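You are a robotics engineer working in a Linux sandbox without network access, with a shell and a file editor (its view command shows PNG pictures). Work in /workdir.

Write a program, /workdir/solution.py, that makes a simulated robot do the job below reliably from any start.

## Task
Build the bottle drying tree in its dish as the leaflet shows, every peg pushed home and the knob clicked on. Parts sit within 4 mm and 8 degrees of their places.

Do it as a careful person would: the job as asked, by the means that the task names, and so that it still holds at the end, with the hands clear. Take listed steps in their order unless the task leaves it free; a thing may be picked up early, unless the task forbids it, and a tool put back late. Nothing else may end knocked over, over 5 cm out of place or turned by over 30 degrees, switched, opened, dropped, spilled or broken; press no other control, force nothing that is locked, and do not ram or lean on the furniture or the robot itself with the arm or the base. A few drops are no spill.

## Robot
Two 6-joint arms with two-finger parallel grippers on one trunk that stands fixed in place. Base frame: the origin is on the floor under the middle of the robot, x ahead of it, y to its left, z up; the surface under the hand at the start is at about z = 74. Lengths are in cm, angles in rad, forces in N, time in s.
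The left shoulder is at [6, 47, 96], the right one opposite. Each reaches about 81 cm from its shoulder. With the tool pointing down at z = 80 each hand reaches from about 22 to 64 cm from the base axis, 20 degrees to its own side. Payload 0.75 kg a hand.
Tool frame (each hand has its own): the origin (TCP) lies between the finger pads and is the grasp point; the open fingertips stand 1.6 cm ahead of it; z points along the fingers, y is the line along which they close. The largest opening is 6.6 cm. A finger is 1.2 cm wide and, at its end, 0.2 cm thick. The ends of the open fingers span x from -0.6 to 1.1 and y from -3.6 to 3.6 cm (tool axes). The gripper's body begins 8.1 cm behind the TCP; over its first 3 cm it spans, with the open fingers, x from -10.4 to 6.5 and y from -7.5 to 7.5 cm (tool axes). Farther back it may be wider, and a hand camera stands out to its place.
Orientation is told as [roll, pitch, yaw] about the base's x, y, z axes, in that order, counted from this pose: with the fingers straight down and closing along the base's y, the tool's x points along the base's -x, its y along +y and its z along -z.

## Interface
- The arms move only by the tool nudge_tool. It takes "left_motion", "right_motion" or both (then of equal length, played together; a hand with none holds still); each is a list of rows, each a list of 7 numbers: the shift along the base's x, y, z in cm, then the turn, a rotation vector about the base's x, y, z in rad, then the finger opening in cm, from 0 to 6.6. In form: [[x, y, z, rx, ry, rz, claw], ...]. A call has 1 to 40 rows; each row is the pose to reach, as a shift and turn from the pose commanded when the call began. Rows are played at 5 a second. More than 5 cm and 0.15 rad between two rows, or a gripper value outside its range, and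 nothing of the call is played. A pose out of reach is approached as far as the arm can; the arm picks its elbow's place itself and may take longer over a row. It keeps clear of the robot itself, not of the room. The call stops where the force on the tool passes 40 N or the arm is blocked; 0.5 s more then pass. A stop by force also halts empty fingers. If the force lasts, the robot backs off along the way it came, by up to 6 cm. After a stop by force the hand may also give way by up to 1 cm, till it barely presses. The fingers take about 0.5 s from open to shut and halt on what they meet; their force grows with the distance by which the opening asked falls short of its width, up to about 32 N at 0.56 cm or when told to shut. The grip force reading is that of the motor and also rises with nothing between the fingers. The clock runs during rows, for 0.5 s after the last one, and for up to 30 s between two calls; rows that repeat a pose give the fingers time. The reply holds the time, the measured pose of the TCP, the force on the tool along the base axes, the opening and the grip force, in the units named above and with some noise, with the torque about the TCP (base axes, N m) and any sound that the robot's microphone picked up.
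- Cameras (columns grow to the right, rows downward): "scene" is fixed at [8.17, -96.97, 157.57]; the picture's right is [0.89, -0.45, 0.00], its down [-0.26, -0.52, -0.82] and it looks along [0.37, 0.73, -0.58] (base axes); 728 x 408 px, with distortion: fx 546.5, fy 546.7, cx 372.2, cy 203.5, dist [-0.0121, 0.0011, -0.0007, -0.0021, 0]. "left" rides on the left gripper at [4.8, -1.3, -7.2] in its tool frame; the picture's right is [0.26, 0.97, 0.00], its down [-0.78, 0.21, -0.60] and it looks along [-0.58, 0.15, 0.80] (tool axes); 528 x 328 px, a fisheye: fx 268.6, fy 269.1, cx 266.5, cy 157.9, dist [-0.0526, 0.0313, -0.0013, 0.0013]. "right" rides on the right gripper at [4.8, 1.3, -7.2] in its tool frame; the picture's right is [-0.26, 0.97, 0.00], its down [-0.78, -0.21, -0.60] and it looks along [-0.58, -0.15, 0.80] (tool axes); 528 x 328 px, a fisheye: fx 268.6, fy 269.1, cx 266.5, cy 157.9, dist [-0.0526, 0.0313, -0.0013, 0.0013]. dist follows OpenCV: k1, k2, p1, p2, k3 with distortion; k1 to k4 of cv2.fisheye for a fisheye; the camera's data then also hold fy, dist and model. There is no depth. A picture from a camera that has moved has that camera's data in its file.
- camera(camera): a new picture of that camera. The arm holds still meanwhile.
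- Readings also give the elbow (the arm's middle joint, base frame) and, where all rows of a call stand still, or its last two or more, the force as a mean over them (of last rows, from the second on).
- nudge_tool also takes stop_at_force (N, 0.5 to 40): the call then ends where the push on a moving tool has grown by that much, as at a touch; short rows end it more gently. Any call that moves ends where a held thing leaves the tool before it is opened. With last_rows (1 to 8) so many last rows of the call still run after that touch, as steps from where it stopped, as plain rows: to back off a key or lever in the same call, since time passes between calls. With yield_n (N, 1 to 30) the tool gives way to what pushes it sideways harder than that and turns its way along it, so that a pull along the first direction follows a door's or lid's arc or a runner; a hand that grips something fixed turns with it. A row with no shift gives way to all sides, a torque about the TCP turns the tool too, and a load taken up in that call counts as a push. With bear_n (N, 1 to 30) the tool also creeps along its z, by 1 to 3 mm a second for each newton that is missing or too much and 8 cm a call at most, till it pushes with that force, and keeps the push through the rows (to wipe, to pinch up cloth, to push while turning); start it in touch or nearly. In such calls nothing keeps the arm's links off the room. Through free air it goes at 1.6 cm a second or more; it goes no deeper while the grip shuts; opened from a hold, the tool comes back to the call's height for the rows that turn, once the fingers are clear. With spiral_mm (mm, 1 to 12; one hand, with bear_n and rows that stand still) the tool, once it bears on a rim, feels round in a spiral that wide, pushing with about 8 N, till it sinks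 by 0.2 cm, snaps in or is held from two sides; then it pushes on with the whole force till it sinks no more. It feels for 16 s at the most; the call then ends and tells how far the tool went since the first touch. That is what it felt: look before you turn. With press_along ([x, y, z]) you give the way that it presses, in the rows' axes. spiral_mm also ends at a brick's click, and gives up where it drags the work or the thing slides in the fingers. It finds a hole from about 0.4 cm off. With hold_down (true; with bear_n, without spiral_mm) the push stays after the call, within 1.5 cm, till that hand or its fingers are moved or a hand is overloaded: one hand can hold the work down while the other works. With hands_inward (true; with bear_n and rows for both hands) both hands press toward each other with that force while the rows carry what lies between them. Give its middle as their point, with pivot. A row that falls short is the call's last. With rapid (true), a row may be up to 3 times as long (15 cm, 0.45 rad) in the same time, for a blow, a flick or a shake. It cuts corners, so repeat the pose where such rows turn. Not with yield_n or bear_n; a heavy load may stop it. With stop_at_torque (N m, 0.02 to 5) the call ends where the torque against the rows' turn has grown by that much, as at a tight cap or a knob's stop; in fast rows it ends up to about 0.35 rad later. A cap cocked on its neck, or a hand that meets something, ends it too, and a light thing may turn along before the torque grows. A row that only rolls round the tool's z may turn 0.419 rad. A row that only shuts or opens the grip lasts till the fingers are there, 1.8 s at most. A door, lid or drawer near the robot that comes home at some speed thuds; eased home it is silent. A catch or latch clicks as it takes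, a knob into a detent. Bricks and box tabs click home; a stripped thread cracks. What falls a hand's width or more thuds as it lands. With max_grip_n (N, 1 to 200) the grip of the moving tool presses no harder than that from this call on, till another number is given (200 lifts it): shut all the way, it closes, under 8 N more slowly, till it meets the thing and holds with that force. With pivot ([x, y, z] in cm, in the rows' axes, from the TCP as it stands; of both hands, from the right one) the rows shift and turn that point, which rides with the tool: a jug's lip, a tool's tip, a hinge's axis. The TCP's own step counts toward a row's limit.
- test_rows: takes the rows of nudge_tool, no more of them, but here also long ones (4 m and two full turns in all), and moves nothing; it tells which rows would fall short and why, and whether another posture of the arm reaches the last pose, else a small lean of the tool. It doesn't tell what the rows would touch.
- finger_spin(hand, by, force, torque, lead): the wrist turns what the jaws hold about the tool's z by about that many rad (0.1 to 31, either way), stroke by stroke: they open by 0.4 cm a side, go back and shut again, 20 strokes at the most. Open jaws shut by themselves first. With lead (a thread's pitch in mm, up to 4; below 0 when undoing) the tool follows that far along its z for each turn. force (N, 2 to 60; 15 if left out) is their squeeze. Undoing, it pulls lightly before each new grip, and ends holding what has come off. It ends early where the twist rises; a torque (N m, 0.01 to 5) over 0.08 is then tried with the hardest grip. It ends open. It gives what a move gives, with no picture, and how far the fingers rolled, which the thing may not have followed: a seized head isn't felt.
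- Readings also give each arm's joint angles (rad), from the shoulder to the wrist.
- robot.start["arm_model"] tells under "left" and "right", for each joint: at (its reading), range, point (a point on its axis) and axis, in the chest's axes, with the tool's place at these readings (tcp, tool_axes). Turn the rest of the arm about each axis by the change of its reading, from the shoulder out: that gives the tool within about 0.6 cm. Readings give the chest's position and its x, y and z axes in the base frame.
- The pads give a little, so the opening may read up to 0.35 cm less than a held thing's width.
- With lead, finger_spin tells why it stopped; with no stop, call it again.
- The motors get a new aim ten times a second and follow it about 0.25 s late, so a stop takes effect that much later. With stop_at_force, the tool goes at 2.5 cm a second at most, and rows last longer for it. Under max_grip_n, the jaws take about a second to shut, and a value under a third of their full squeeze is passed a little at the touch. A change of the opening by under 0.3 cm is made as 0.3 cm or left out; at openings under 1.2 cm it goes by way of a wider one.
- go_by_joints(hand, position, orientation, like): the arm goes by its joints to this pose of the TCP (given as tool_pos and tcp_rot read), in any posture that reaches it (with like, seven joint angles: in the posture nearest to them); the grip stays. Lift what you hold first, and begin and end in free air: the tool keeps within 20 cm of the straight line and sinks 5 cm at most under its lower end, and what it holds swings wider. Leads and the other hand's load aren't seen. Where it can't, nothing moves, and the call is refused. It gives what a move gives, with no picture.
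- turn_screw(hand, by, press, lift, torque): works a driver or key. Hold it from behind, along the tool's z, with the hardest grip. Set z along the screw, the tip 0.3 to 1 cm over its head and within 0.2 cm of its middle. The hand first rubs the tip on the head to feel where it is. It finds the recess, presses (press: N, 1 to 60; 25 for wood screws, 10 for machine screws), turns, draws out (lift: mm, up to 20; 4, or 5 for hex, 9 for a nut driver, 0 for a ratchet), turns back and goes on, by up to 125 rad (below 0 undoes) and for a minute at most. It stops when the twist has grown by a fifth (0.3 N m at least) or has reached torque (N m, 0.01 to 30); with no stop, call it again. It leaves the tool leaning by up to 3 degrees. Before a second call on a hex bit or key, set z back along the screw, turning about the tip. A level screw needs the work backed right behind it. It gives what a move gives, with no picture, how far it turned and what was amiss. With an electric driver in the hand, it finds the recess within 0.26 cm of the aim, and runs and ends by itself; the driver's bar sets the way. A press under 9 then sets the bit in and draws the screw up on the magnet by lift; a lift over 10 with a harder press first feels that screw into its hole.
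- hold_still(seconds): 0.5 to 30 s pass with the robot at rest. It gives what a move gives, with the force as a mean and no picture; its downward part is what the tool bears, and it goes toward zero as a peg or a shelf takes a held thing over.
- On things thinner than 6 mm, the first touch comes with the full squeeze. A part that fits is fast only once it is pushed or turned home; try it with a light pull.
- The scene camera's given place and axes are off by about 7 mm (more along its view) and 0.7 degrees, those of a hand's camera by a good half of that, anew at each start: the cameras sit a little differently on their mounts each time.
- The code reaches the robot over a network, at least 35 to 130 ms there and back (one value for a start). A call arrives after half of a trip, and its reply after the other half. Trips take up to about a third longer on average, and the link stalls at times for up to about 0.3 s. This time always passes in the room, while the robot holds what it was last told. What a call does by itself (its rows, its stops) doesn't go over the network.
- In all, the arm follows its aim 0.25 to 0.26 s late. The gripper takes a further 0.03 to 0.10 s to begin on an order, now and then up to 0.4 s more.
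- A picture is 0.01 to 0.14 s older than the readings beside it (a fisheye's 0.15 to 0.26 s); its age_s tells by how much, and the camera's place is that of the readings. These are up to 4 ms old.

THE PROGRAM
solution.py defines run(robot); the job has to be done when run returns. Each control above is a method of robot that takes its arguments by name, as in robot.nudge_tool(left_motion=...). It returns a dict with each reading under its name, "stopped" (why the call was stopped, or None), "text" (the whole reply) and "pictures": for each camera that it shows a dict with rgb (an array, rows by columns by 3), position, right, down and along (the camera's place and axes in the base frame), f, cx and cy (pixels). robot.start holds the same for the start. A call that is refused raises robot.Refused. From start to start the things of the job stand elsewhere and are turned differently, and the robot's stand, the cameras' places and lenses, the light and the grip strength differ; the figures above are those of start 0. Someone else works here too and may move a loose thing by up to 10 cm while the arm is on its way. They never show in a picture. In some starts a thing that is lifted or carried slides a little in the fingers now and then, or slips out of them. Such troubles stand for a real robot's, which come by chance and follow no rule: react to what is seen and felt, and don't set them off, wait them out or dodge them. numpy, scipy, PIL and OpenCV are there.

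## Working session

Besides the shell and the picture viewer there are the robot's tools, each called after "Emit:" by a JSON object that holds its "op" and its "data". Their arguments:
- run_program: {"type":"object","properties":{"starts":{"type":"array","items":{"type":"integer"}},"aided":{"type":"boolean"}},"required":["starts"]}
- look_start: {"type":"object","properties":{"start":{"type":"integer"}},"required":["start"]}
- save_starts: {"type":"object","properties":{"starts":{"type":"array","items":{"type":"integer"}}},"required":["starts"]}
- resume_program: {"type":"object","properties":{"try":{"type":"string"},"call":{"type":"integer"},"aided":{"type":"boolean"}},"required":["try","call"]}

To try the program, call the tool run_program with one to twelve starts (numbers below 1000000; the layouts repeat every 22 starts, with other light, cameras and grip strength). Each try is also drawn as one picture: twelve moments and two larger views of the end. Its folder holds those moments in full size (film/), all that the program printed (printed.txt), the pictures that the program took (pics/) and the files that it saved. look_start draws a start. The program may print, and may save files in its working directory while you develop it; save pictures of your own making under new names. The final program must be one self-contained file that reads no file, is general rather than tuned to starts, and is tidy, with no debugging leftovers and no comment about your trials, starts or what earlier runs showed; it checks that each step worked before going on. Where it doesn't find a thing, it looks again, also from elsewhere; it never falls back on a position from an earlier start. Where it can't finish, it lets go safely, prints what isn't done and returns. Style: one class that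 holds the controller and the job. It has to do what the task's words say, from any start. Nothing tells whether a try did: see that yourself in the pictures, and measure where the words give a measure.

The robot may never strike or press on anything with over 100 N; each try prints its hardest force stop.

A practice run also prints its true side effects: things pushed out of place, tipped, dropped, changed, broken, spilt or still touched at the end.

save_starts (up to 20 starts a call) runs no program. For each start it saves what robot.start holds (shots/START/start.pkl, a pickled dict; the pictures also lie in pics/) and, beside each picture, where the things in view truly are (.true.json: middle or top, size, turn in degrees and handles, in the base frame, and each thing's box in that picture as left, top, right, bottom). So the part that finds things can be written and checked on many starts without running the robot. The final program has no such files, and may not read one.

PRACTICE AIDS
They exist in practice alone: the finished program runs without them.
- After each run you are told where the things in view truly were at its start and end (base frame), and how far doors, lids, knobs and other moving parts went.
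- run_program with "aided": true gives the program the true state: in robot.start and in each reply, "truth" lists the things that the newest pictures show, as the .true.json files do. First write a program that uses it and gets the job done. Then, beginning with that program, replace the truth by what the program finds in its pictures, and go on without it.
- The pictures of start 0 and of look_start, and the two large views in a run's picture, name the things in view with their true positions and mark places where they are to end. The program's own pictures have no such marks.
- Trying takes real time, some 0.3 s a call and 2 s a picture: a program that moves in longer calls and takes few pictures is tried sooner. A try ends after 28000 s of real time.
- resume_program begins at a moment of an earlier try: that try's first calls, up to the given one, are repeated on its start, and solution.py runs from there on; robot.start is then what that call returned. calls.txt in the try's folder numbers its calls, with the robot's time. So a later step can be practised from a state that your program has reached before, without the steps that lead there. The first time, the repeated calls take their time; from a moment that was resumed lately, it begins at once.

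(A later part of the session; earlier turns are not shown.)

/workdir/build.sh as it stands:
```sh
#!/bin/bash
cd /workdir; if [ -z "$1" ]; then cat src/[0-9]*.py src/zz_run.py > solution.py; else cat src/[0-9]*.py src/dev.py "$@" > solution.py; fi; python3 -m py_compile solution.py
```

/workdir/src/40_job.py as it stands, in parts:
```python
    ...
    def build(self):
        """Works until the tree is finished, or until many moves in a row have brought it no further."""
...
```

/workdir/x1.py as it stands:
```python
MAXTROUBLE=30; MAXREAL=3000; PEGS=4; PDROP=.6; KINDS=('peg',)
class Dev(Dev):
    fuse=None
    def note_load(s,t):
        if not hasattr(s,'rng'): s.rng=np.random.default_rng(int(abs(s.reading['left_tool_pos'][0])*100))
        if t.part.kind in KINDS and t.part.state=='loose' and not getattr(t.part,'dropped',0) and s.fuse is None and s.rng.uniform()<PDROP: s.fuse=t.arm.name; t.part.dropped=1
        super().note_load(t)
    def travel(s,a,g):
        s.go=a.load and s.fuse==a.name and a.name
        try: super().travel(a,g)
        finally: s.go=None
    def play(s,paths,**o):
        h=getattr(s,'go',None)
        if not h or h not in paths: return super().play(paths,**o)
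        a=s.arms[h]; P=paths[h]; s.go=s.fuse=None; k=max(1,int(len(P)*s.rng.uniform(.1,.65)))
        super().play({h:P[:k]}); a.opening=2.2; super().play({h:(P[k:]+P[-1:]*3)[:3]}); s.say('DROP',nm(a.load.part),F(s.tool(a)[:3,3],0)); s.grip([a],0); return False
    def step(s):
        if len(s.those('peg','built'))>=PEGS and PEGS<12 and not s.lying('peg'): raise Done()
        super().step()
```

Emit:
{"op": "run_program", "data": {"starts": [0,2,4,7], "aided": true}}

```text
start 0: the program ran to its end; ended at 558 s after 317 calls; force stops 0; side effects: none; picture: runs/036_start0/film.png
truly, at the start (base frame, cm): bottle tree dish middle [49.5, -4.3, 77.1], turned -78.0 degrees; bottle tree hub middle [56.3, 17.0, 78.5], turned 88.0 degrees; bottle peg middle [41.3, 24.0, 79.1], turned -90.0 degrees; bottle peg middle [49.8, 23.9, 79.1], turned -90.0 degrees; bottle peg middle [58.3, 23.9, 79.1], turned -90.0 degrees; bottle peg middle [41.3, 30.0, 79.1], turned -90.0 degrees; bottle tree hub middle [56.5, -22.1, 78.5], turned -90.0 degrees; bottle peg middle [49.8, 29.9, 79.1], turned -90.0 degrees; bottle peg middle [58.3, 29.9, 79.1], turned -90.0 degrees; bottle peg middle [41.0, -33.0, 79.1], turned -90.0 degrees; bottle peg middle [49.5, -33.1, 79.1], turned -90.0 degrees; bottle tree hub middle [43.6, 14.1, 78.5], turned -105.0 degrees; bottle peg middle [58.0, -33.1, 79.1], turned -90.0 degrees; bottle peg middle [40.9, -39.0, 79.1], turned -90.0 degrees; bottle peg middle [49.4, -39.1, 79.1], turned -90.0 degrees; bottle peg middle [57.9, -39.1, 79.1], turned -90.0 degrees
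truly, at the end (base frame, cm): bottle tree dish middle [46.2, -4.3, 77.1], turned -46.0 degrees; bottle tree hub middle [46.3, -4.3, 81.1], turned 44.0 degrees; bottle peg middle [41.3, 24.0, 79.1], turned -90.0 degrees; bottle peg middle [43.1, -0.9, 82.6], turned 82.0 degrees; bottle peg middle [58.3, 23.9, 79.1], turned -90.0 degrees; bottle peg middle [41.3, 30.0, 79.1], turned -90.0 degrees; bottle tree hub middle [56.5, -22.1, 78.5], turned -90.0 degrees; bottle peg middle [49.6, -1.0, 82.6], turned 133.0 degrees; bottle peg middle [58.3, 29.9, 79.1], turned -90.0 degrees; bottle peg middle [43.0, -7.5, 82.6], turned -82.0 degrees; bottle peg middle [49.6, -7.6, 82.6], turned 7.0 degrees; bottle tree hub middle [46.3, -4.3, 86.5], turned 90.0 degrees; bottle peg middle [58.0, -33.1, 79.1], turned -90.0 degrees; bottle peg middle [40.9, -39.0, 79.1], turned -90.0 degrees; bottle peg middle [42.2, -25.8, 75.8], turned 137.0 degrees; bottle peg middle [57.9, -39.1, 79.1], turned -90.0 degrees

start 2: the program ran to its end; ended at 2023 s after 1146 calls; force stops 1, the hardest at 40 N; side effects: tree peg7 on the floor; tree peg8 on the floor; tree peg6 is still touched; picture: runs/036_start2/film.png
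truly, at the start (base frame, cm): bottle tree dish middle [57.1, 4.7, 77.1], turned -91.0 degrees; bottle tree hub middle [59.9, 24.5, 78.5], turned 95.0 degrees; bottle peg middle [46.4, 33.3, 79.1], turned -91.0 degrees; bottle peg middle [54.9, 33.2, 79.1], turned -91.0 degrees; bottle peg middle [63.4, 33.2, 79.1], turned -91.0 degrees; bottle peg middle [46.5, 39.3, 79.1], turned -91.0 degrees; bottle tree hub middle [40.1, -14.1, 78.5], turned -17.0 degrees; bottle peg middle [55.0, 39.2, 79.1], turned -91.0 degrees; bottle peg middle [63.5, 39.2, 79.1], turned -91.0 degrees; bottle peg middle [45.8, -23.7, 79.1], turned -91.0 degrees; bottle peg middle [54.3, -23.8, 79.1], turned -91.0 degrees; bottle tree hub middle [41.4, 22.5, 78.5], turned 115.0 degrees; bottle peg middle [62.8, -23.8, 79.1], turned -91.0 degrees; bottle peg middle [45.8, -29.7, 79.1], turned -91.0 degrees; bottle peg middle [54.3, -29.8, 79.1], turned -91.0 degrees; bottle peg middle [62.8, -29.8, 79.1], turned -91.0 degrees
truly, at the end (base frame, cm): bottle tree dish middle [53.5, 6.2, 77.1], turned -135.0 degrees; bottle tree hub middle [53.5, 6.2, 86.5], turned 0.0 degrees; bottle peg middle [56.7, 2.9, 82.6], turned 62.0 degrees; bottle peg middle [53.6, 10.9, 88.0], turned -169.0 degrees; bottle peg middle [58.2, 6.2, 88.0], turned 87.0 degrees; bottle tree hub middle [53.5, 6.2, 81.1], turned -46.0 degrees; bottle peg middle [48.9, 6.3, 88.0], turned 37.0 degrees; bottle peg middle [30.2, -8.7, 105.6], turned 157.0 degrees; bottle peg middle [42.0, -18.9, 0.8], turned 64.0 degrees; bottle peg middle [31.7, -24.9, 0.8], turned -108.0 degrees; bottle tree hub middle [53.6, 6.2, 91.9], turned -135.0 degrees; bottle peg middle [53.5, 1.6, 88.0], turned -30.0 degrees; bottle peg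 middle [50.2, 2.9, 82.6], turned 168.0 degrees; bottle peg middle [50.3, 9.5, 82.6], turned -90.0 degrees; teal stopper cup middle [61.8, -14.2, 77.4], turned 71.0 degrees; carrying knob middle [40.0, -26.4, 76.7], turned 21.0 degrees

start 4: the program ran to its end; ended at 2323 s after 1248 calls; force stops 0; side effects: tree peg3 is still touched; picture: runs/036_start4/film.png
truly, at the start (base frame, cm): bottle tree dish middle [37.0, 9.0, 77.1], turned -90.0 degrees; bottle tree hub middle [41.5, 26.5, 78.5], turned -90.0 degrees; bottle peg middle [26.0, 37.5, 79.1], turned -90.0 degrees; bottle peg middle [34.5, 37.5, 79.1], turned -90.0 degrees; bottle peg middle [43.0, 37.5, 79.1], turned -90.0 degrees; bottle peg middle [26.0, 43.5, 79.1], turned -90.0 degrees; bottle tree hub middle [41.5, -8.5, 78.5], turned -90.0 degrees; bottle peg middle [34.5, 43.5, 79.1], turned -90.0 degrees; bottle peg middle [43.0, 43.5, 79.1], turned -90.0 degrees; bottle peg middle [26.0, -19.5, 79.1], turned -90.0 degrees; bottle peg middle [34.5, -19.5, 79.1], turned -90.0 degrees; bottle tree hub middle [23.3, 24.7, 78.5], turned 3.0 degrees; bottle peg middle [43.0, -19.5, 79.1], turned -90.0 degrees; bottle peg middle [26.0, -25.5, 79.1], turned -90.0 degrees; bottle peg middle [34.5, -25.5, 79.1], turned -90.0 degrees; bottle peg middle [43.0, -25.5, 79.1], turned -90.0 degrees
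truly, at the end (base frame, cm): bottle tree dish middle [37.1, 9.5, 77.1], turned -176.0 degrees; bottle tree hub middle [41.5, 26.5, 78.5], turned -87.0 degrees; bottle peg middle [41.7, 9.8, 82.6], turned 125.0 degrees; bottle peg middle [38.5, 23.8, 75.8], turned 8.0 degrees; bottle peg middle [26.9, -6.6, 98.8], turned 39.0 degrees; bottle peg middle [34.5, -12.3, 79.1], turned -148.0 degrees; bottle tree hub middle [37.1, 9.5, 81.1], turned 94.0 degrees; bottle peg middle [36.8, 14.2, 82.6], turned -35.0 degrees; bottle peg middle [42.5, -12.3, 79.1], turned 52.0 degrees; bottle peg middle [40.2, 13.0, 88.0], turned 85.0 degrees; bottle peg middle [32.5, 9.2, 82.6], turned -122.0 degrees; bottle tree hub middle [37.2, 9.5, 86.5], turned -131.0 degrees; bottle peg middle [38.0, -9.6, 75.8], turned 112.0 degrees; bottle peg middle [37.5, 4.9, 82.6], turned 4.0 degrees; bottle peg middle [38.5, -15.2, 75.8], turned 168.0 degrees; bottle peg middle [34.1, 6.0, 88.0], turned -42.0 degrees

start 7: the program ran to its end; ended at 1336 s after 693 calls; force stops 0; side effects: none; picture: runs/036_start7/film.png
truly, at the start (base frame, cm): bottle tree dish middle [54.2, 5.4, 77.1], turned 9.0 degrees; bottle tree hub middle [54.5, 25.1, 78.5], turned -171.0 degrees; bottle peg middle [40.2, 31.9, 79.1], turned -90.0 degrees; bottle peg middle [48.7, 32.0, 79.1], turned -90.0 degrees; bottle peg middle [57.2, 32.0, 79.1], turned -90.0 degrees; bottle peg middle [40.2, 37.9, 79.1], turned -90.0 degrees; bottle tree hub middle [46.7, -14.5, 78.5], turned -42.0 degrees; bottle peg middle [48.7, 38.0, 79.1], turned -90.0 degrees; bottle peg middle [57.2, 38.0, 79.1], turned -90.0 degrees; bottle peg middle [40.6, -25.1, 79.1], turned -90.0 degrees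; bottle peg middle [49.1, -25.0, 79.1], turned -90.0 degrees; bottle tree hub middle [34.9, 21.2, 78.5], turned -28.0 degrees; bottle peg middle [57.6, -25.0, 79.1], turned -90.0 degrees; bottle peg middle [40.7, -31.1, 79.1], turned -90.0 degrees; bottle peg middle [49.2, -31.0, 79.1], turned -90.0 degrees; bottle peg middle [57.7, -31.0, 79.1], turned -90.0 degrees
truly, at the end (base frame, cm): bottle tree dish middle [50.6, 5.4, 77.1], turned 65.0 degrees; bottle tree hub middle [50.6, 5.3, 86.5], turned 110.0 degrees; bottle peg middle [49.0, 9.7, 88.0], turned -70.0 degrees; bottle peg middle [45.3, -8.2, 79.1], turned 159.0 degrees; bottle peg middle [52.6, 9.6, 82.6], turned -56.0 degrees; bottle peg middle [46.5, 7.3, 82.6], turned -115.0 degrees; bottle tree hub middle [50.6, 5.4, 81.1], turned 65.0 degrees; bottle peg middle [48.7, 1.2, 82.6], turned 39.0 degrees; bottle peg middle [46.8, 16.6, 75.8], turned 67.0 degrees; bottle peg middle [40.6, -25.1, 79.1], turned -90.0 degrees; bottle peg middle [49.1, -25.0, 79.1], turned -90.0 degrees; bottle tree hub middle [34.9, 21.2, 78.5], turned -28.0 degrees; bottle peg middle [57.6, -25.0, 79.1], turned -90.0 degrees; bottle peg middle [40.7, -31.1, 79.1], turned -90.0 degrees; bottle peg middle [52.2, 1.0, 88.0], turned -143.0 degrees; bottle peg middle [54.9, 3.5, 82.6], turned -54.0 degrees
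Not in place: 1 x hub, 6 x peg, 1 x cup, 1 x knob.
```

```bash
cd /workdir; for s in 0 7; do echo "== $s"; grep -vE "seat|leave|press True|key |move@|search|assemble" runs/036_start$s/dev.txt | cut -c1-190 | head -48; done
```

```text
== 0
[66]   got l hub14 off (0.27 0.01 0.20) (-0 -0 0) w 1.48
[93]   DOWN ['cup(32.7 -12.4 76.8) t21 y163']
[123] DROP peg5 (48 17 87)
[124]   LOST peg5 (48 17 87)
[180]   got r hub14 off (0.12 -0.06 0.39) (0 -0 -0) w 1.52
[203]   !! None thud
[203] DROP peg4 (48 -18 88)
[204]   LOST peg4 (48 -18 88)
[204]   DOWN ['peg(42.4 -26.3 75.8) t93 y-58']
[209]   flipped peg4
[306] take@306 right peg4 lean 1.57 s3.5 c1.8 (45.2 -23.8 76.1)(-0.79 -0.60 -0.08) T(-0.5 -0.0 -0.1)
[317] TROUBLE the fingers did not get the peg step/add_pegs/take
[317] END t=558 real 770 {'hub': 1, 'peg': 8, 'cup': 1, 'knob': 1} pegs 4 proud max 0.01 z(78.5 81.1 86.5) true yaws -46 44 90 dish moved 3.3 32
== 7
[129] DROP peg8 (48 24 88)
[130]   LOST peg8 (48 24 88)
[130]   DOWN ['peg(49.5 20.9 75.8) t93 y-161']
[134]   flipped peg8
[146] DROP peg9 (50 18 88)
[147]   LOST peg9 (50 18 88)
[147]   DOWN ['peg(52.0 21.6 75.8) t93 y11', 'peg(39.4 28.4 75.8) t93 y128']
[153]   gone peg8 loose (48 25)
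[201] DROP peg11 (46 21 85)
[202]   LOST peg11 (46 21 85)
[202]   DOWN ['peg(40.9 19.7 75.8) t93 y131', 'peg(52.0 21.6 75.8) t93 y11', 'peg(39.4 28.4 75.8) t93 y128']
[246]   DOWN ['peg(40.9 19.7 75.8) t93 y131', 'peg(52.1 21.6 75.8) t93 y12', 'peg(39.4 28.4 75.8) t93 y128']
[262] take@262 left peg8 lean 1.57 s3.5 c1.4 (36.5 25.9 76.0)(0.75 0.65 -0.06) T(0.2 0.2 -0.1)
[271]   DOWN ['peg(40.9 19.7 75.8) t93 y131', 'peg(52.1 21.6 75.8) t93 y12', 'peg(39.5 28.4 75.8) t93 y129']
[273] hand_over@271 left peg8 s=3.7 lean 1.56 (30 0 106)
[275] take@271 right peg8 lean 0.35 s5.8 c3.4 (31.9 3.3 107.0)(-0.35 -0.91 -0.21) T(-0.3 -0.0 0.2)
[285]   DOWN ['peg(40.9 19.7 75.8) t93 y131', 'peg(52.1 21.6 75.8) t93 y12']
[298]   !! None thud
[298] DROP peg10 (54 14 90)
[299]   LOST peg10 (54 14 90)
[299]   DOWN ['peg(40.9 19.7 75.8) t93 y131', 'peg(52.2 21.6 75.8) t93 y15', 'peg(46.8 16.6 75.8) t93 y67']
[303]   gone peg10 glimpsed (51 26)
[357]   gone peg10 glimpsed (44 23)
[434]   load right peg8 ['LOAD n151 sh0.84 su11 (0 -1 -0)(-0.17 -0.02 -0.27)']
[440]   gone peg10 glimpsed (51 26)
[474]   gone peg10 glimpsed (21 -1)
[482]   gone peg10 glimpsed (25 -7)
[571]   DOWN ['peg(40.9 19.7 75.8) t93 y131', 'peg(51.9 21.5 75.8) t93 y15', 'peg(46.8 16.6 75.8) t93 y67']
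[571] take@571 left peg11 lean 1.57 s3.5 c1.6 (43.8 22.6 76.0)(-0.71 -0.70 -0.06) T(-0.0 0.0 -0.0)
[580]   DOWN ['peg(40.8 19.8 75.8) t92 y132', 'peg(51.9 21.5 75.8) t93 y15', 'peg(46.8 16.6 75.8) t93 y67']
[582] hand_over@580 left peg11 s=3.6 lean 1.56 (30 -8 106)
[585] take@580 right peg11 lean 0.00 s5.8 c2.9 (33.1 -7.1 106.4)(-0.87 -0.44 -0.23) T(-0.2 -0.0 -0.0)
[595]   DOWN ['peg(51.9 21.5 75.8) t93 y15', 'peg(46.8 16.6 75.8) t93 y67']
[596] put_down peg11 (45 -9)
[648]   flipped peg10
[652] take@652 left peg9 lean 1.57 s3.5 c2.6 (51.3 25.7 75.9)(0.21 -0.98 -0.03) T(0.2 0.2 -0.0)
[663]   DOWN ['peg(51.9 21.4 75.8) t93 y15', 'peg(46.8 16.6 75.8) t93 y67']
[665] hand_over@663 left peg9 s=3.5 lean 1.58 (30 8 106)
[668] take@663 right peg9 lean 0.00 s5.8 c2.5 (30.6 9.9 103.2)(0.06 -0.73 0.68) T(-0.2 -0.1 0.1)
[678]   DOWN ['peg(46.8 16.6 75.8) t93 y67']
[679] put_down peg9 (45 -9)
[693] END t=1336 real 1777 {'hub': 1, 'peg': 6, 'cup': 1, 'knob': 1} pegs 6 proud max 0.03 z(78.5 81.1 86.5) true yaws 65 65 110 dish moved 3.6 56
```

```bash
cd /workdir; for s in 2 4; do echo "== $s"; grep -vE "seat|leave|press True|key |move@|search|assemble|DOWN|LOST" runs/036_start$s/dev.txt | cut -c1-170 | head -62; done
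```

```text
== 2
[109]   !! None thud
[109] DROP peg6 (54 31 92)
[126] DROP peg8 (51 24 85)
[186] take@186 left peg6 lean 1.57 s1.1 c2.4 (60.2 34.0 75.6)(-0.85 -0.52 0.05) T(0.2 -0.1 -0.0)
[188]   flipped peg6
[198] TROUBLE the fingers did not get the peg step/add_pegs/take
[221]   gone peg6 glimpsed (65 -32)
[232]   gone peg6 glimpsed (21 8)
[269] DROP peg11 (48 -11 86)
[270]   !! None thud
[293]   gone peg11 glimpsed (33 -15)
[331] DROP peg12 (50 -12 86)
[332]   !! None thud, thud
[333]   !! None thud
[345]   gone peg12 glimpsed (30 3)
[359]   gone peg12 glimpsed (31 3)
[373]   gone peg12 glimpsed (22 -15)
[416]   got r peg7 off (-0.15 -0.02 0.35) (0 -0 0) w 1.04
[421]   !! None thud
[421] DROP peg7 (49 -7 91)
[422]   !! None thud, thud
[435]   gone peg7 glimpsed (30 3)
[443]   gone peg7 glimpsed (65 -32)
[458]   gone peg12 glimpsed (29 7)
[485]   gone peg7 glimpsed (25 -12)
[494]   gone peg7 loose (22 -15)
[494] TROUBLE the peg is not where it was step/add_pegs/take/expect
[505]   gone peg7 glimpsed (25 -12)
[523]   gone peg12 loose (26 19)
[610]   press False (0.03 0.05 2.00)(-0.04 -0.08 2.03) -> 6N (-0.07 -0.09 1.62)(0.30 -0.26 1.85)
[627]   !! stopped in row 8 (right hand): the force on the tool passed its limit at 40 N (the readings are from after the stop); the commanded pose is now the measured on
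[629]   press None (-0.04 -0.09 1.63)(0.29 -0.04 1.90) -> 18N (-0.03 -0.02 0.26)(0.29 -0.08 -0.36)
[632]   load right peg4 ['LOAD n128 sh0.73 su9 (-0 -1 0)(0.19 0.12 -0.07)']
[674] take@674 left peg11 lean 1.57 s3.5 c2.0 (53.2 31.4 76.0)(0.98 -0.18 -0.05) T(0.6 -0.1 0.1)
[683]   got l peg11 off (0.18 -0.07 0.29) (-0 0 0) w 1.04
[685]   load left peg11 ['LOAD n199 sh0.67 su1 (-0 1 -0)(-0.03 0.03 -0.39)']
[685] hand_over@683 left peg11 s=3.7 lean 1.60 (30 -8 100)
[688] take@683 right peg11 lean 0.35 s5.8 c3.4 (28.9 -5.3 96.4)(0.21 -0.77 0.60) T(0.1 0.0 0.4)
[713]   load right peg11 ['LOAD n188 sh0.71 su11 (0 1 -0)(-0.20 -0.08 0.15)']
[736]   load right peg11 ['LOAD n143 sh0.78 su6 (0 -2 -0)(-0.13 0.03 -0.22)']
[736]   flipped peg12
[739]   flipped peg12
[739]   gone peg12 glimpsed (71 10)
[789]   gone peg12 glimpsed (22 -15)
[817]   gone peg12 glimpsed (25 -13)
[828]   gone peg12 glimpsed (31 3)
[852]   gone peg12 glimpsed (65 -25)
[893]   !! None thud
[893] DROP peg5 (55 24 95)
[902]   gone peg12 glimpsed (54 26)
[946]   gone peg12 glimpsed (27 25)
[962] DROP peg1 (49 27 94)
[973]   gone peg5 loose (54 26)
[993]   gone peg5 glimpsed (25 -1)
[1015]   flipped peg6
[1111] take@1111 left peg12 lean 1.57 s3.5 c1.2 (53.7 26.0 76.1)(-0.95 -0.28 -0.11) T(0.5 -0.1 -0.2)
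[1123] hand_over@1121 left peg12 s=3.5 lean 1.59 (30 0 106)
[1125] take@1121 right peg12 lean 0.35 s5.8 c2.8 (28.4 2.8 103.5)(0.45 -0.74 0.51) T(0.2 -0.1 0.2)
[1131]   gone peg12 loose (28 3)
[1131] TROUBLE the peg is not where it was step/add_pegs/regrip/hand_over/take/expect
[1133] hand_over@1131 left peg12 s=3.5 lean 1.59 (30 -8 106)
[1136] take@1131 right peg12 lean 0.35 s5.8 c2.9 (31.8 -4.8 106.7)(-0.35 -0.91 -0.22) T(0.1 -0.1 0.3)
== 4
[115] DROP peg1 (36 27 85)
[127]   flipped peg1
[134] DROP peg2 (37 23 89)
[145]   flipped peg2
[145]   gone peg1 loose (38 20)
[189] DROP peg5 (41 38 93)
[198]   gone peg5 glimpsed (37 37)
[226]   gone peg5 glimpsed (25 5)
[239]   flipped peg5
[246] DROP peg6 (39 25 89)
[251]   gone peg2 loose (38 28)
[302] DROP peg4 (29 36 89)
[305]   flipped peg2
[362] take@362 left peg5 lean 1.57 s3.5 c1.8 (41.1 37.6 75.8)(0.35 0.91 0.21) T(0.7 0.4 -0.0)
[373] hand_over@371 left peg5 s=3.5 lean 1.60 (30 0 100)
[375] take@371 right peg5 lean 0.35 s5.8 c2.8 (28.4 2.6 97.5)(0.45 -0.72 0.52) T(0.4 0.3 0.2)
[398] DROP peg3 (36 22 87)
[403]   gone peg6 loose (37 28)
[405]   flipped peg3
[413]   gone peg2 loose (31 30)
[443] put_down peg5 (43 -12)
[466]   gone peg1 loose (37 37)
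[466]   gone peg2 glimpsed (37 36)
[492]   gone peg2 glimpsed (19 -4)
[511] take@454 left peg6 lean 1.87 s5.9 c3.9 (37.0 36.4 76.0)(-0.99 -0.10 -0.11) T(0.6 0.4 -0.3)
[516]   gone peg1 glimpsed (37 36)
[520]   got l peg6 off (0.15 -0.02 0.66) (-0 0 0) w 1.06
[582] hand_over@520 left peg6 s=5.6 lean 1.85 (30 -8 100)
[584] take@520 right peg6 lean 2.10 s1.1 c8.0 (30.7 -11.9 103.6)(-0.15 0.54 -0.83) T(0.6 0.2 0.1)
[611]   gone peg2 loose (37 27)
[635]   load right peg6 ['LOAD n113 sh0.65 su3 (0 -1 0)(-0.18 0.03 0.31)']
[642] hand_over@594 right peg6 s=1.0 lean 2.10 (30 0 100)
[645] take@594 left peg6 lean 0.00 s4.1 c0.0 (30.2 -0.6 99.1)(0.54 0.69 0.48) T(1.0 0.3 0.3)
[662]   gone peg2 glimpsed (19 -2)
[690]   !! None thud
[690] DROP peg8 (38 -2 89)
[720] DROP peg9 (32 -8 90)
[801] take@801 right peg9 lean 1.57 s3.5 c1.3 (30.2 -10.2 76.0)(0.31 -0.94 -0.12) T(0.7 0.1 -0.3)
[813] hand_over@811 right peg9 s=3.5 lean 1.56 (30 -8 106)
[816]   load right peg9 ['LOADX n191 sh0.55 su0 (0 0 0)(0.00 0.00 0.00)']
[816] take@811 left peg9 lean 0.35 s5.8 c2.7 (28.7 -10.7 103.6)(0.44 0.72 0.54) T(0.6 0.3 0.2)
[819]   gone peg9 loose (29 -11)
[819] TROUBLE the peg is not where it was step/add_pegs/regrip/hand_over/take/expect
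[821]   load right peg9 ['LOADX n191 sh0.52 su0 (0 0 0)(0.00 0.00 0.00)']
[821] hand_over@819 right peg9 s=3.5 lean 1.56 (30 -8 100)
[824] take@819 left peg9 lean 0.35 s5.8 c2.9 (29.3 -10.4 96.9)(0.21 0.73 0.65) T(0.6 0.1 0.2)
[850]   !! None thud
[850] DROP peg11 (32 3 94)
[864]   gone peg8 loose (37 -10)
[878]   flipped peg11
[880]   flipped peg11
[882]   gone peg8 glimpsed (47 -10)
[920]   gone peg11 loose (42 -8)
[971]   gone peg11 glimpsed (42 -2)
[999]   flipped peg8
[1001]   flipped peg8
[1003]   gone peg11 glimpsed (42 -8)
[1037] take@997 left peg1 lean 1.57 s3.5 c1.5 (37.0 27.5 76.2)(0.14 0.98 -0.13) T(0.7 0.6 -0.1)
[1043]   gone peg1 loose (37 27)
[1047]   got l peg1 off (-0.06 0.05 0.34) (-0 -0 0) w 1.06
[1049]   load left peg1 ['LOAD n191 sh0.68 su10 (-0 -0 -0)(0.11 0.01 -0.29)']
[1049] hand_over@1047 left peg1 s=3.5 lean 1.56 (30 0 106)
```

```bash
cd /workdir
grep -E "^\[(30[6-9]|31[0-7])\]" runs/036_start0/det.txt | cut -c1-200; grep -E "^\[(20[4-9]|21[0-4])\]" runs/036_start0/det.txt | cut -c1-300;  ls runs/036_start0/ov | awk '$0>"0204" && $0<"0216" || $0>"0306"' | tr '\n' ' '; grep -E "^\[(18[6-9]|19[0-8])\]" runs/036_start2/det.txt | cut -c1-200
```

```text
[306]   see r dish0 n94 sh0.94 r0.0 su2 d0.51 T(-0.2 0.3 -0.1)y-2 | hub15 n426 sh0.78 r0.0 su6 d0.04 T(-0.3 0.3 -0.1)y-0 | hub13 n253 sh0.87 r0.0 su1 d0.00 T(-0.3 0.2 0.0)y-0
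[306] move@289 r lean 0.4 lead 0 by -54 turned 33 (45.9 -4.1) T(-0.4 0.3 -0.1)y-0 true yaws -46 44 90
[306]   STEP t=538 real 748
[306] take@306 right peg4 lean 1.57 s3.5 c1.8 (45.2 -23.8 76.1)(-0.79 -0.60 -0.08) T(-0.5 -0.0 -0.1)
[308]   see r hub13 n276 sh0.85 r0.0 su4 d0.02 T(-0.3 0.1 -0.0)y-0 | cup16 n133 sh0.92 r0.0 su1 d0.01 
[311]   see r knob17 n36 sh1.00 r1.0 su7 d0.02  | hub13 n181 sh0.85 r0.0 su2 d0.00 T(-0.3 0.1 -0.0)y-0 | cup16 n32 sh1.00 r0.0 su3 d0.01 
[315]   grip [1.44]
[317] TROUBLE the fingers did not get the peg step/add_pegs/take
[317] END t=558 real 770 {'hub': 1, 'peg': 8, 'cup': 1, 'knob': 1} pegs 4 proud max 0.01 z(78.5 81.1 86.5) true yaws -46 44 90 dish moved 3.3 32
[204]   grip [0.0]
[204]   LOST peg4 (48 -18 88)
[204]   line_up 
[204] TROUBLE a part slipped out of the fingers step/add_pegs/assemble/line_up/travel/through/perform
[204]   STEP t=355 real 416
[204]   DOWN ['peg(42.4 -26.3 75.8) t93 y-58']
[207]   see r dish0 n304 sh0.95 r0.0 su2 d0.03 T(-0.4 0.1 -0.0)y-0 | hub13 n239 sh0.89 r0.0 su1 d0.00 T(-0.4 0.1 0.0)y-0 | -peg4(42 -25) n32 sh0.50 su1 | -peg4(66 -4) n79 sh0.00 su2 | -peg4(66 -19) n80 sh0.23 su0 | -peg4(65 -12) n78 sh0.00 su1 | +peg4(39 -29)t1.6 n30 sh0.87 su0
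[209]   flipped peg4
[209]   see r dish0 n93 sh0.90 r0.0 su0 d0.01 T(-0.4 0.1 -0.0)y-0 | cup16 n230 sh0.86 r0.0 su16 d0.03  | hub13 n253 sh0.89 r0.0 su1 d0.01 T(-0.4 0.1 -0.0)y-0 | knob17 n68 sh0.91 r1.0 su4 d0.02 
[209] search: unfound [] dish0(47 -5) hub13(56 -22) hub15(43 14) cup16(33 -12) knob17(37 -26)
[209]   take@204 right peg10 lean 0.00 s4.1 c0.1 (40.6 -33.0 75.0)(0.00 0.00 1.00) T(-0.4 0.0 0.0)
[211]   see r hub13 n259 sh0.94 r0.0 su2 d0.01 T(-0.4 0.0 -0.0)y-0 | cup16 n79 sh0.91 r0.0 su7 d0.03  | knob17 n64 sh0.89 r1.0 su3 d0.02 
[214]   see r hub13 n228 sh0.92 r0.0 su1 d0.00 T(-0.4 0.1 -0.0)y-0 | knob17 n58 sh0.97 r1.0 su2 d0.01 
0207.jpg 0209.jpg 0211.jpg 0214.jpg 0306.jpg 0308.jpg 0311.jpg [186]   see l dish0 n127 sh0.94 r0.0 su0 d0.18 T(0.4 0.0 -0.1)y2 | hub14 n354 sh0.76 r0.0 su5 d0.05 T(0.2 -0.0 -0.1)y-0 | hub13 n217 sh0.88 r0.0 su1 d0.01 T(0.3 -0.0 -0.0)y-0 | cup16 n178 sh0.90 r0.0 
[186] move@170 l lean 0.6 lead 0 by 57 turned 55 (53.7 5.0) T(0.2 -0.1 -0.1)y-0 true yaws -35 55
[186]   STEP t=308 real 382
[186] take@186 left peg6 lean 1.57 s1.1 c2.4 (60.2 34.0 75.6)(-0.85 -0.52 0.05) T(0.2 -0.1 -0.0)
[188]   flipped peg6
[188]   see l hub13 n137 sh0.93 r0.0 su0 d0.01 T(0.3 -0.0 -0.1)y-0 | hub15 n245 sh0.86 r0.0 su1 d0.01 T(0.3 -0.0 -0.0)y0
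[193]   see l Xpeg3 n59 sh0.00 r0.0 su2 d0.00  | hub13 n172 sh0.90 r0.0 su4 d0.01 T(0.2 -0.1 -0.1)y-0
[197]   grip [0.0]
[198] TROUBLE the fingers did not get the peg step/add_pegs/take
[198]   STEP t=348 real 432
[198]   DOWN ['peg(57.1 31.2 76.0) t85 y-101']
```

```bash
cd /workdir; cat > mo.py <<'E'
import sys,glob,cv2,numpy as np
ims=[]
for a in sys.argv[1:]:
    r,n=a.split(':'); im=cv2.imread(f'/workdir/runs/{r}/ov/{int(n):04d}.jpg'); im=cv2.resize(im,None,fx=.6,fy=.6,interpolation=cv2.INTER_AREA); cv2.putText(im,a[-10:],(5,20),0,.6,(0,255,255),2); ims.append(im)
while len(ims)%2: ims.append(ims[0]*0)
cv2.imwrite('/workdir/v/a.png',np.vstack([np.hstack(ims[i:i+2]) for i in range(0,len(ims),2)]))
E
python3 mo.py 036_start0:207 036_start0:209 036_start0:308 036_start0:311 036_start2:188 036_start2:193
```

```text
(no output)
```

View /workdir/v/a.png

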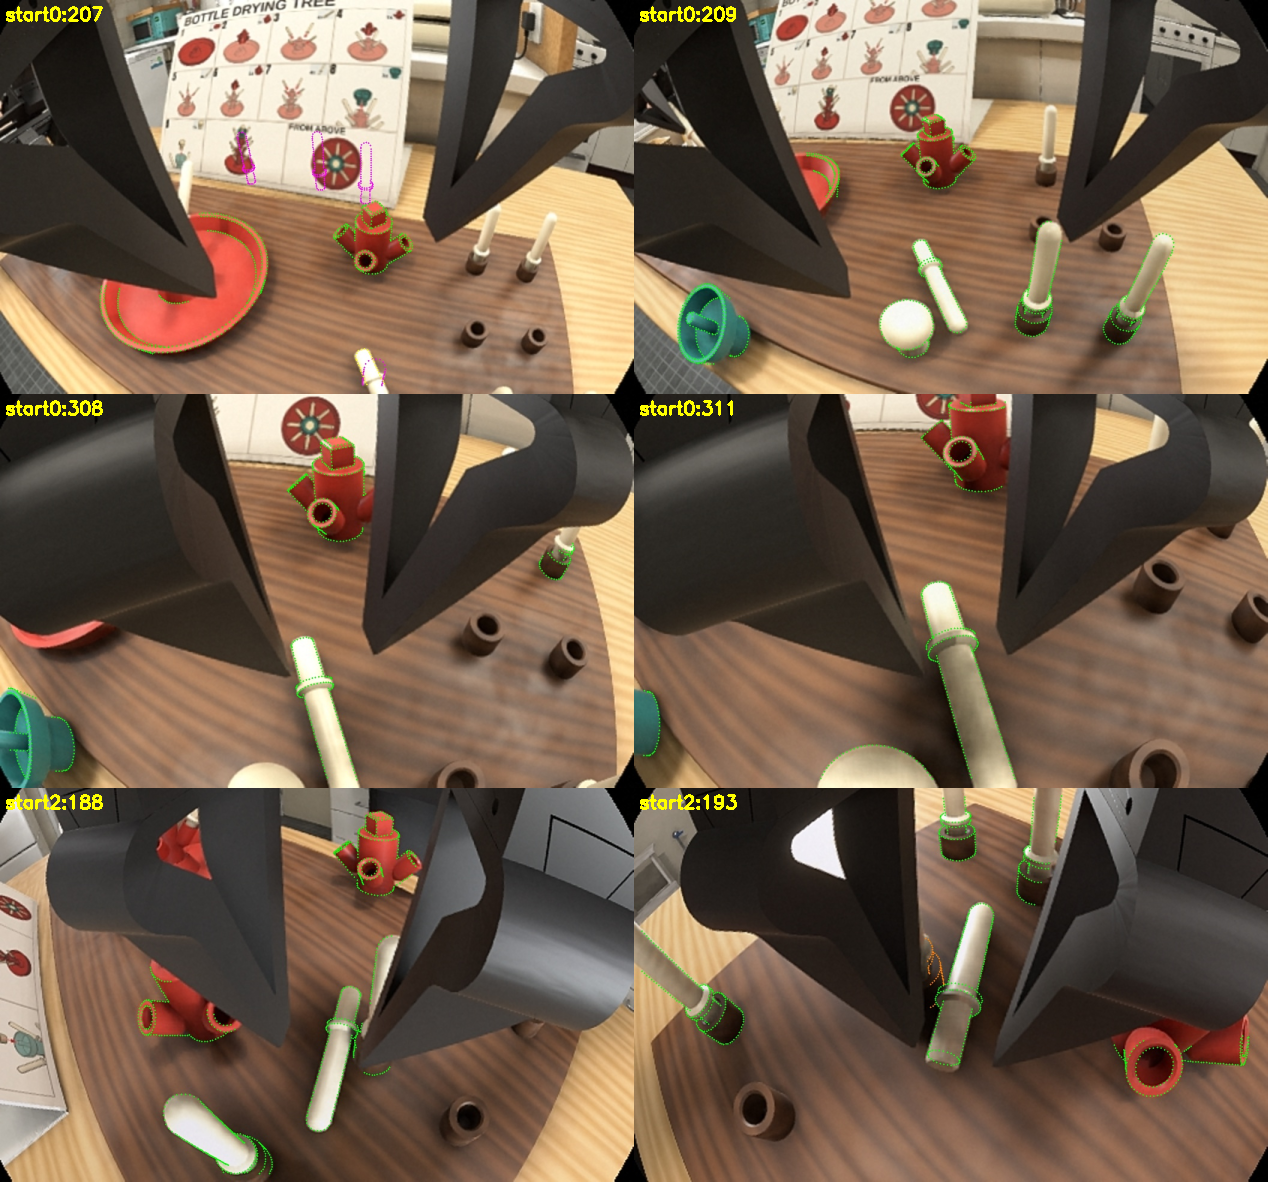

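```bash
cd /workdir; grep -E "^\[(299|30[0-9]|31[0-2])\]" runs/036_start7/det.txt | sed -E 's/(dish0|hub1[345]|cup16|knob17) n[^|]*\|?//g' | cut -c1-330; grep -A2 -E "assemble.*(peg8|peg11)" runs/036_start[27]/dev.txt | cut -c1-170 | head -24; python3 mo.py 036_start7:301 036_start7:303 036_start7:305 036_start7:307 036_start2:1131 036_start4:816
```

```text
[299]   grip [0.0]
[299]   LOST peg10 (54 14 90)
[299]   line_up 
[299] TROUBLE a part slipped out of the fingers step/add_pegs/assemble/line_up/travel/through/perform
[299]   STEP t=539 real 633
[299]   DOWN ['peg(40.9 19.7 75.8) t93 y131', 'peg(52.2 21.6 75.8) t93 y15', 'peg(46.8 16.6 75.8) t93 y67']
[301]   see l    -peg10(46 17) n71 sh0.42 su1 | -peg10(37 -3) n76 sh0.34 su1 | -peg10(69 -5) n78 sh0.19 su1 | -peg10(67 10) n80 sh0.00 su1 | +peg10(51 26)t1.6 n67 sh0.88 su0
[303]   see l   -peg10(46 18) n119 sh0.00 su1 | -peg10(66 11) n80 sh0.00 su2 | -peg10(69 9) n80 sh0.00 su2 | -peg10(51 29) n91 sh0.00 su2
[303]   gone peg10 glimpsed (51 26)
[305]   see l    -peg10(45 16) n58 sh0.47 su2 | -peg10(68 5) n80 sh0.00 su4
[307]   see l     -peg10(43 18) n83 sh0.43 su4 | -peg10(66 10) n80 sh0.00 su2 | -peg10(63 -3) n25 sh0.68 su2
[309]   see l   -peg10(39 -5) n80 sh0.38 su0 | -peg10(65 -7) n80 sh0.00 su1 | -peg10(70 -5) n80 sh0.00 su1 | -peg10(68 10) n92 sh0.00 su1 | -peg10(59 -5) n34 sh0.00 su1 | -peg10(72 -8) n79 sh0.24 su3
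[311]   see l   -peg10(42 19) n82 sh0.45 su0
runs/036_start2/dev.txt:[124] assemble@123 l peg8 c0.3 r peg10 c0.9 t=196
runs/036_start2/dev.txt-[126] DROP peg8 (51 24 85)
runs/036_start2/dev.txt-[127]   LOST peg8 (51 24 85)
--
runs/036_start2/dev.txt:[141] assemble@140 l peg8 c0.3 r peg10 c0.9 t=222
runs/036_start2/dev.txt-[163]   press True (0.04 -0.06 1.85)(-0.10 0.06 1.82) -> 18N (0.01 0.13 -0.56)(-0.03 0.10 -0.45)
runs/036_start2/dev.txt-[166]   leave -0.52 -0.28
--
runs/036_start2/dev.txt:[265] assemble@262 l peg3 c1.2 r peg11 c0.7 t=456
runs/036_start2/dev.txt-[269] DROP peg11 (48 -11 86)
runs/036_start2/dev.txt-[270]   !! None thud
--
runs/036_start2/dev.txt:[709] assemble@708 l peg9 c0.1 r peg11 c0.4 t=1242
runs/036_start2/dev.txt-[713]   load right peg11 ['LOAD n188 sh0.71 su11 (0 1 -0)(-0.20 -0.08 0.15)']
runs/036_start2/dev.txt-[733]   press True (-0.10 -0.08 1.87)(-0.17 0.08 1.96) -> 18N (0.13 0.08 -0.51)(-0.02 0.13 -0.29)
--
runs/036_start7/dev.txt:[127] assemble@126 l peg8 c0.1 r peg2 c0.9 t=210
runs/036_start7/dev.txt-[129] DROP peg8 (48 24 88)
runs/036_start7/dev.txt-[130]   LOST peg8 (48 24 88)
--
runs/036_start7/dev.txt:[199] assemble@198 l peg11 c0.1 r peg2 c0.8 t=334
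runs/036_start7/dev.txt-[201] DROP peg11 (46 21 85)
runs/036_start7/dev.txt-[202]   LOST peg11 (46 21 85)
--
```

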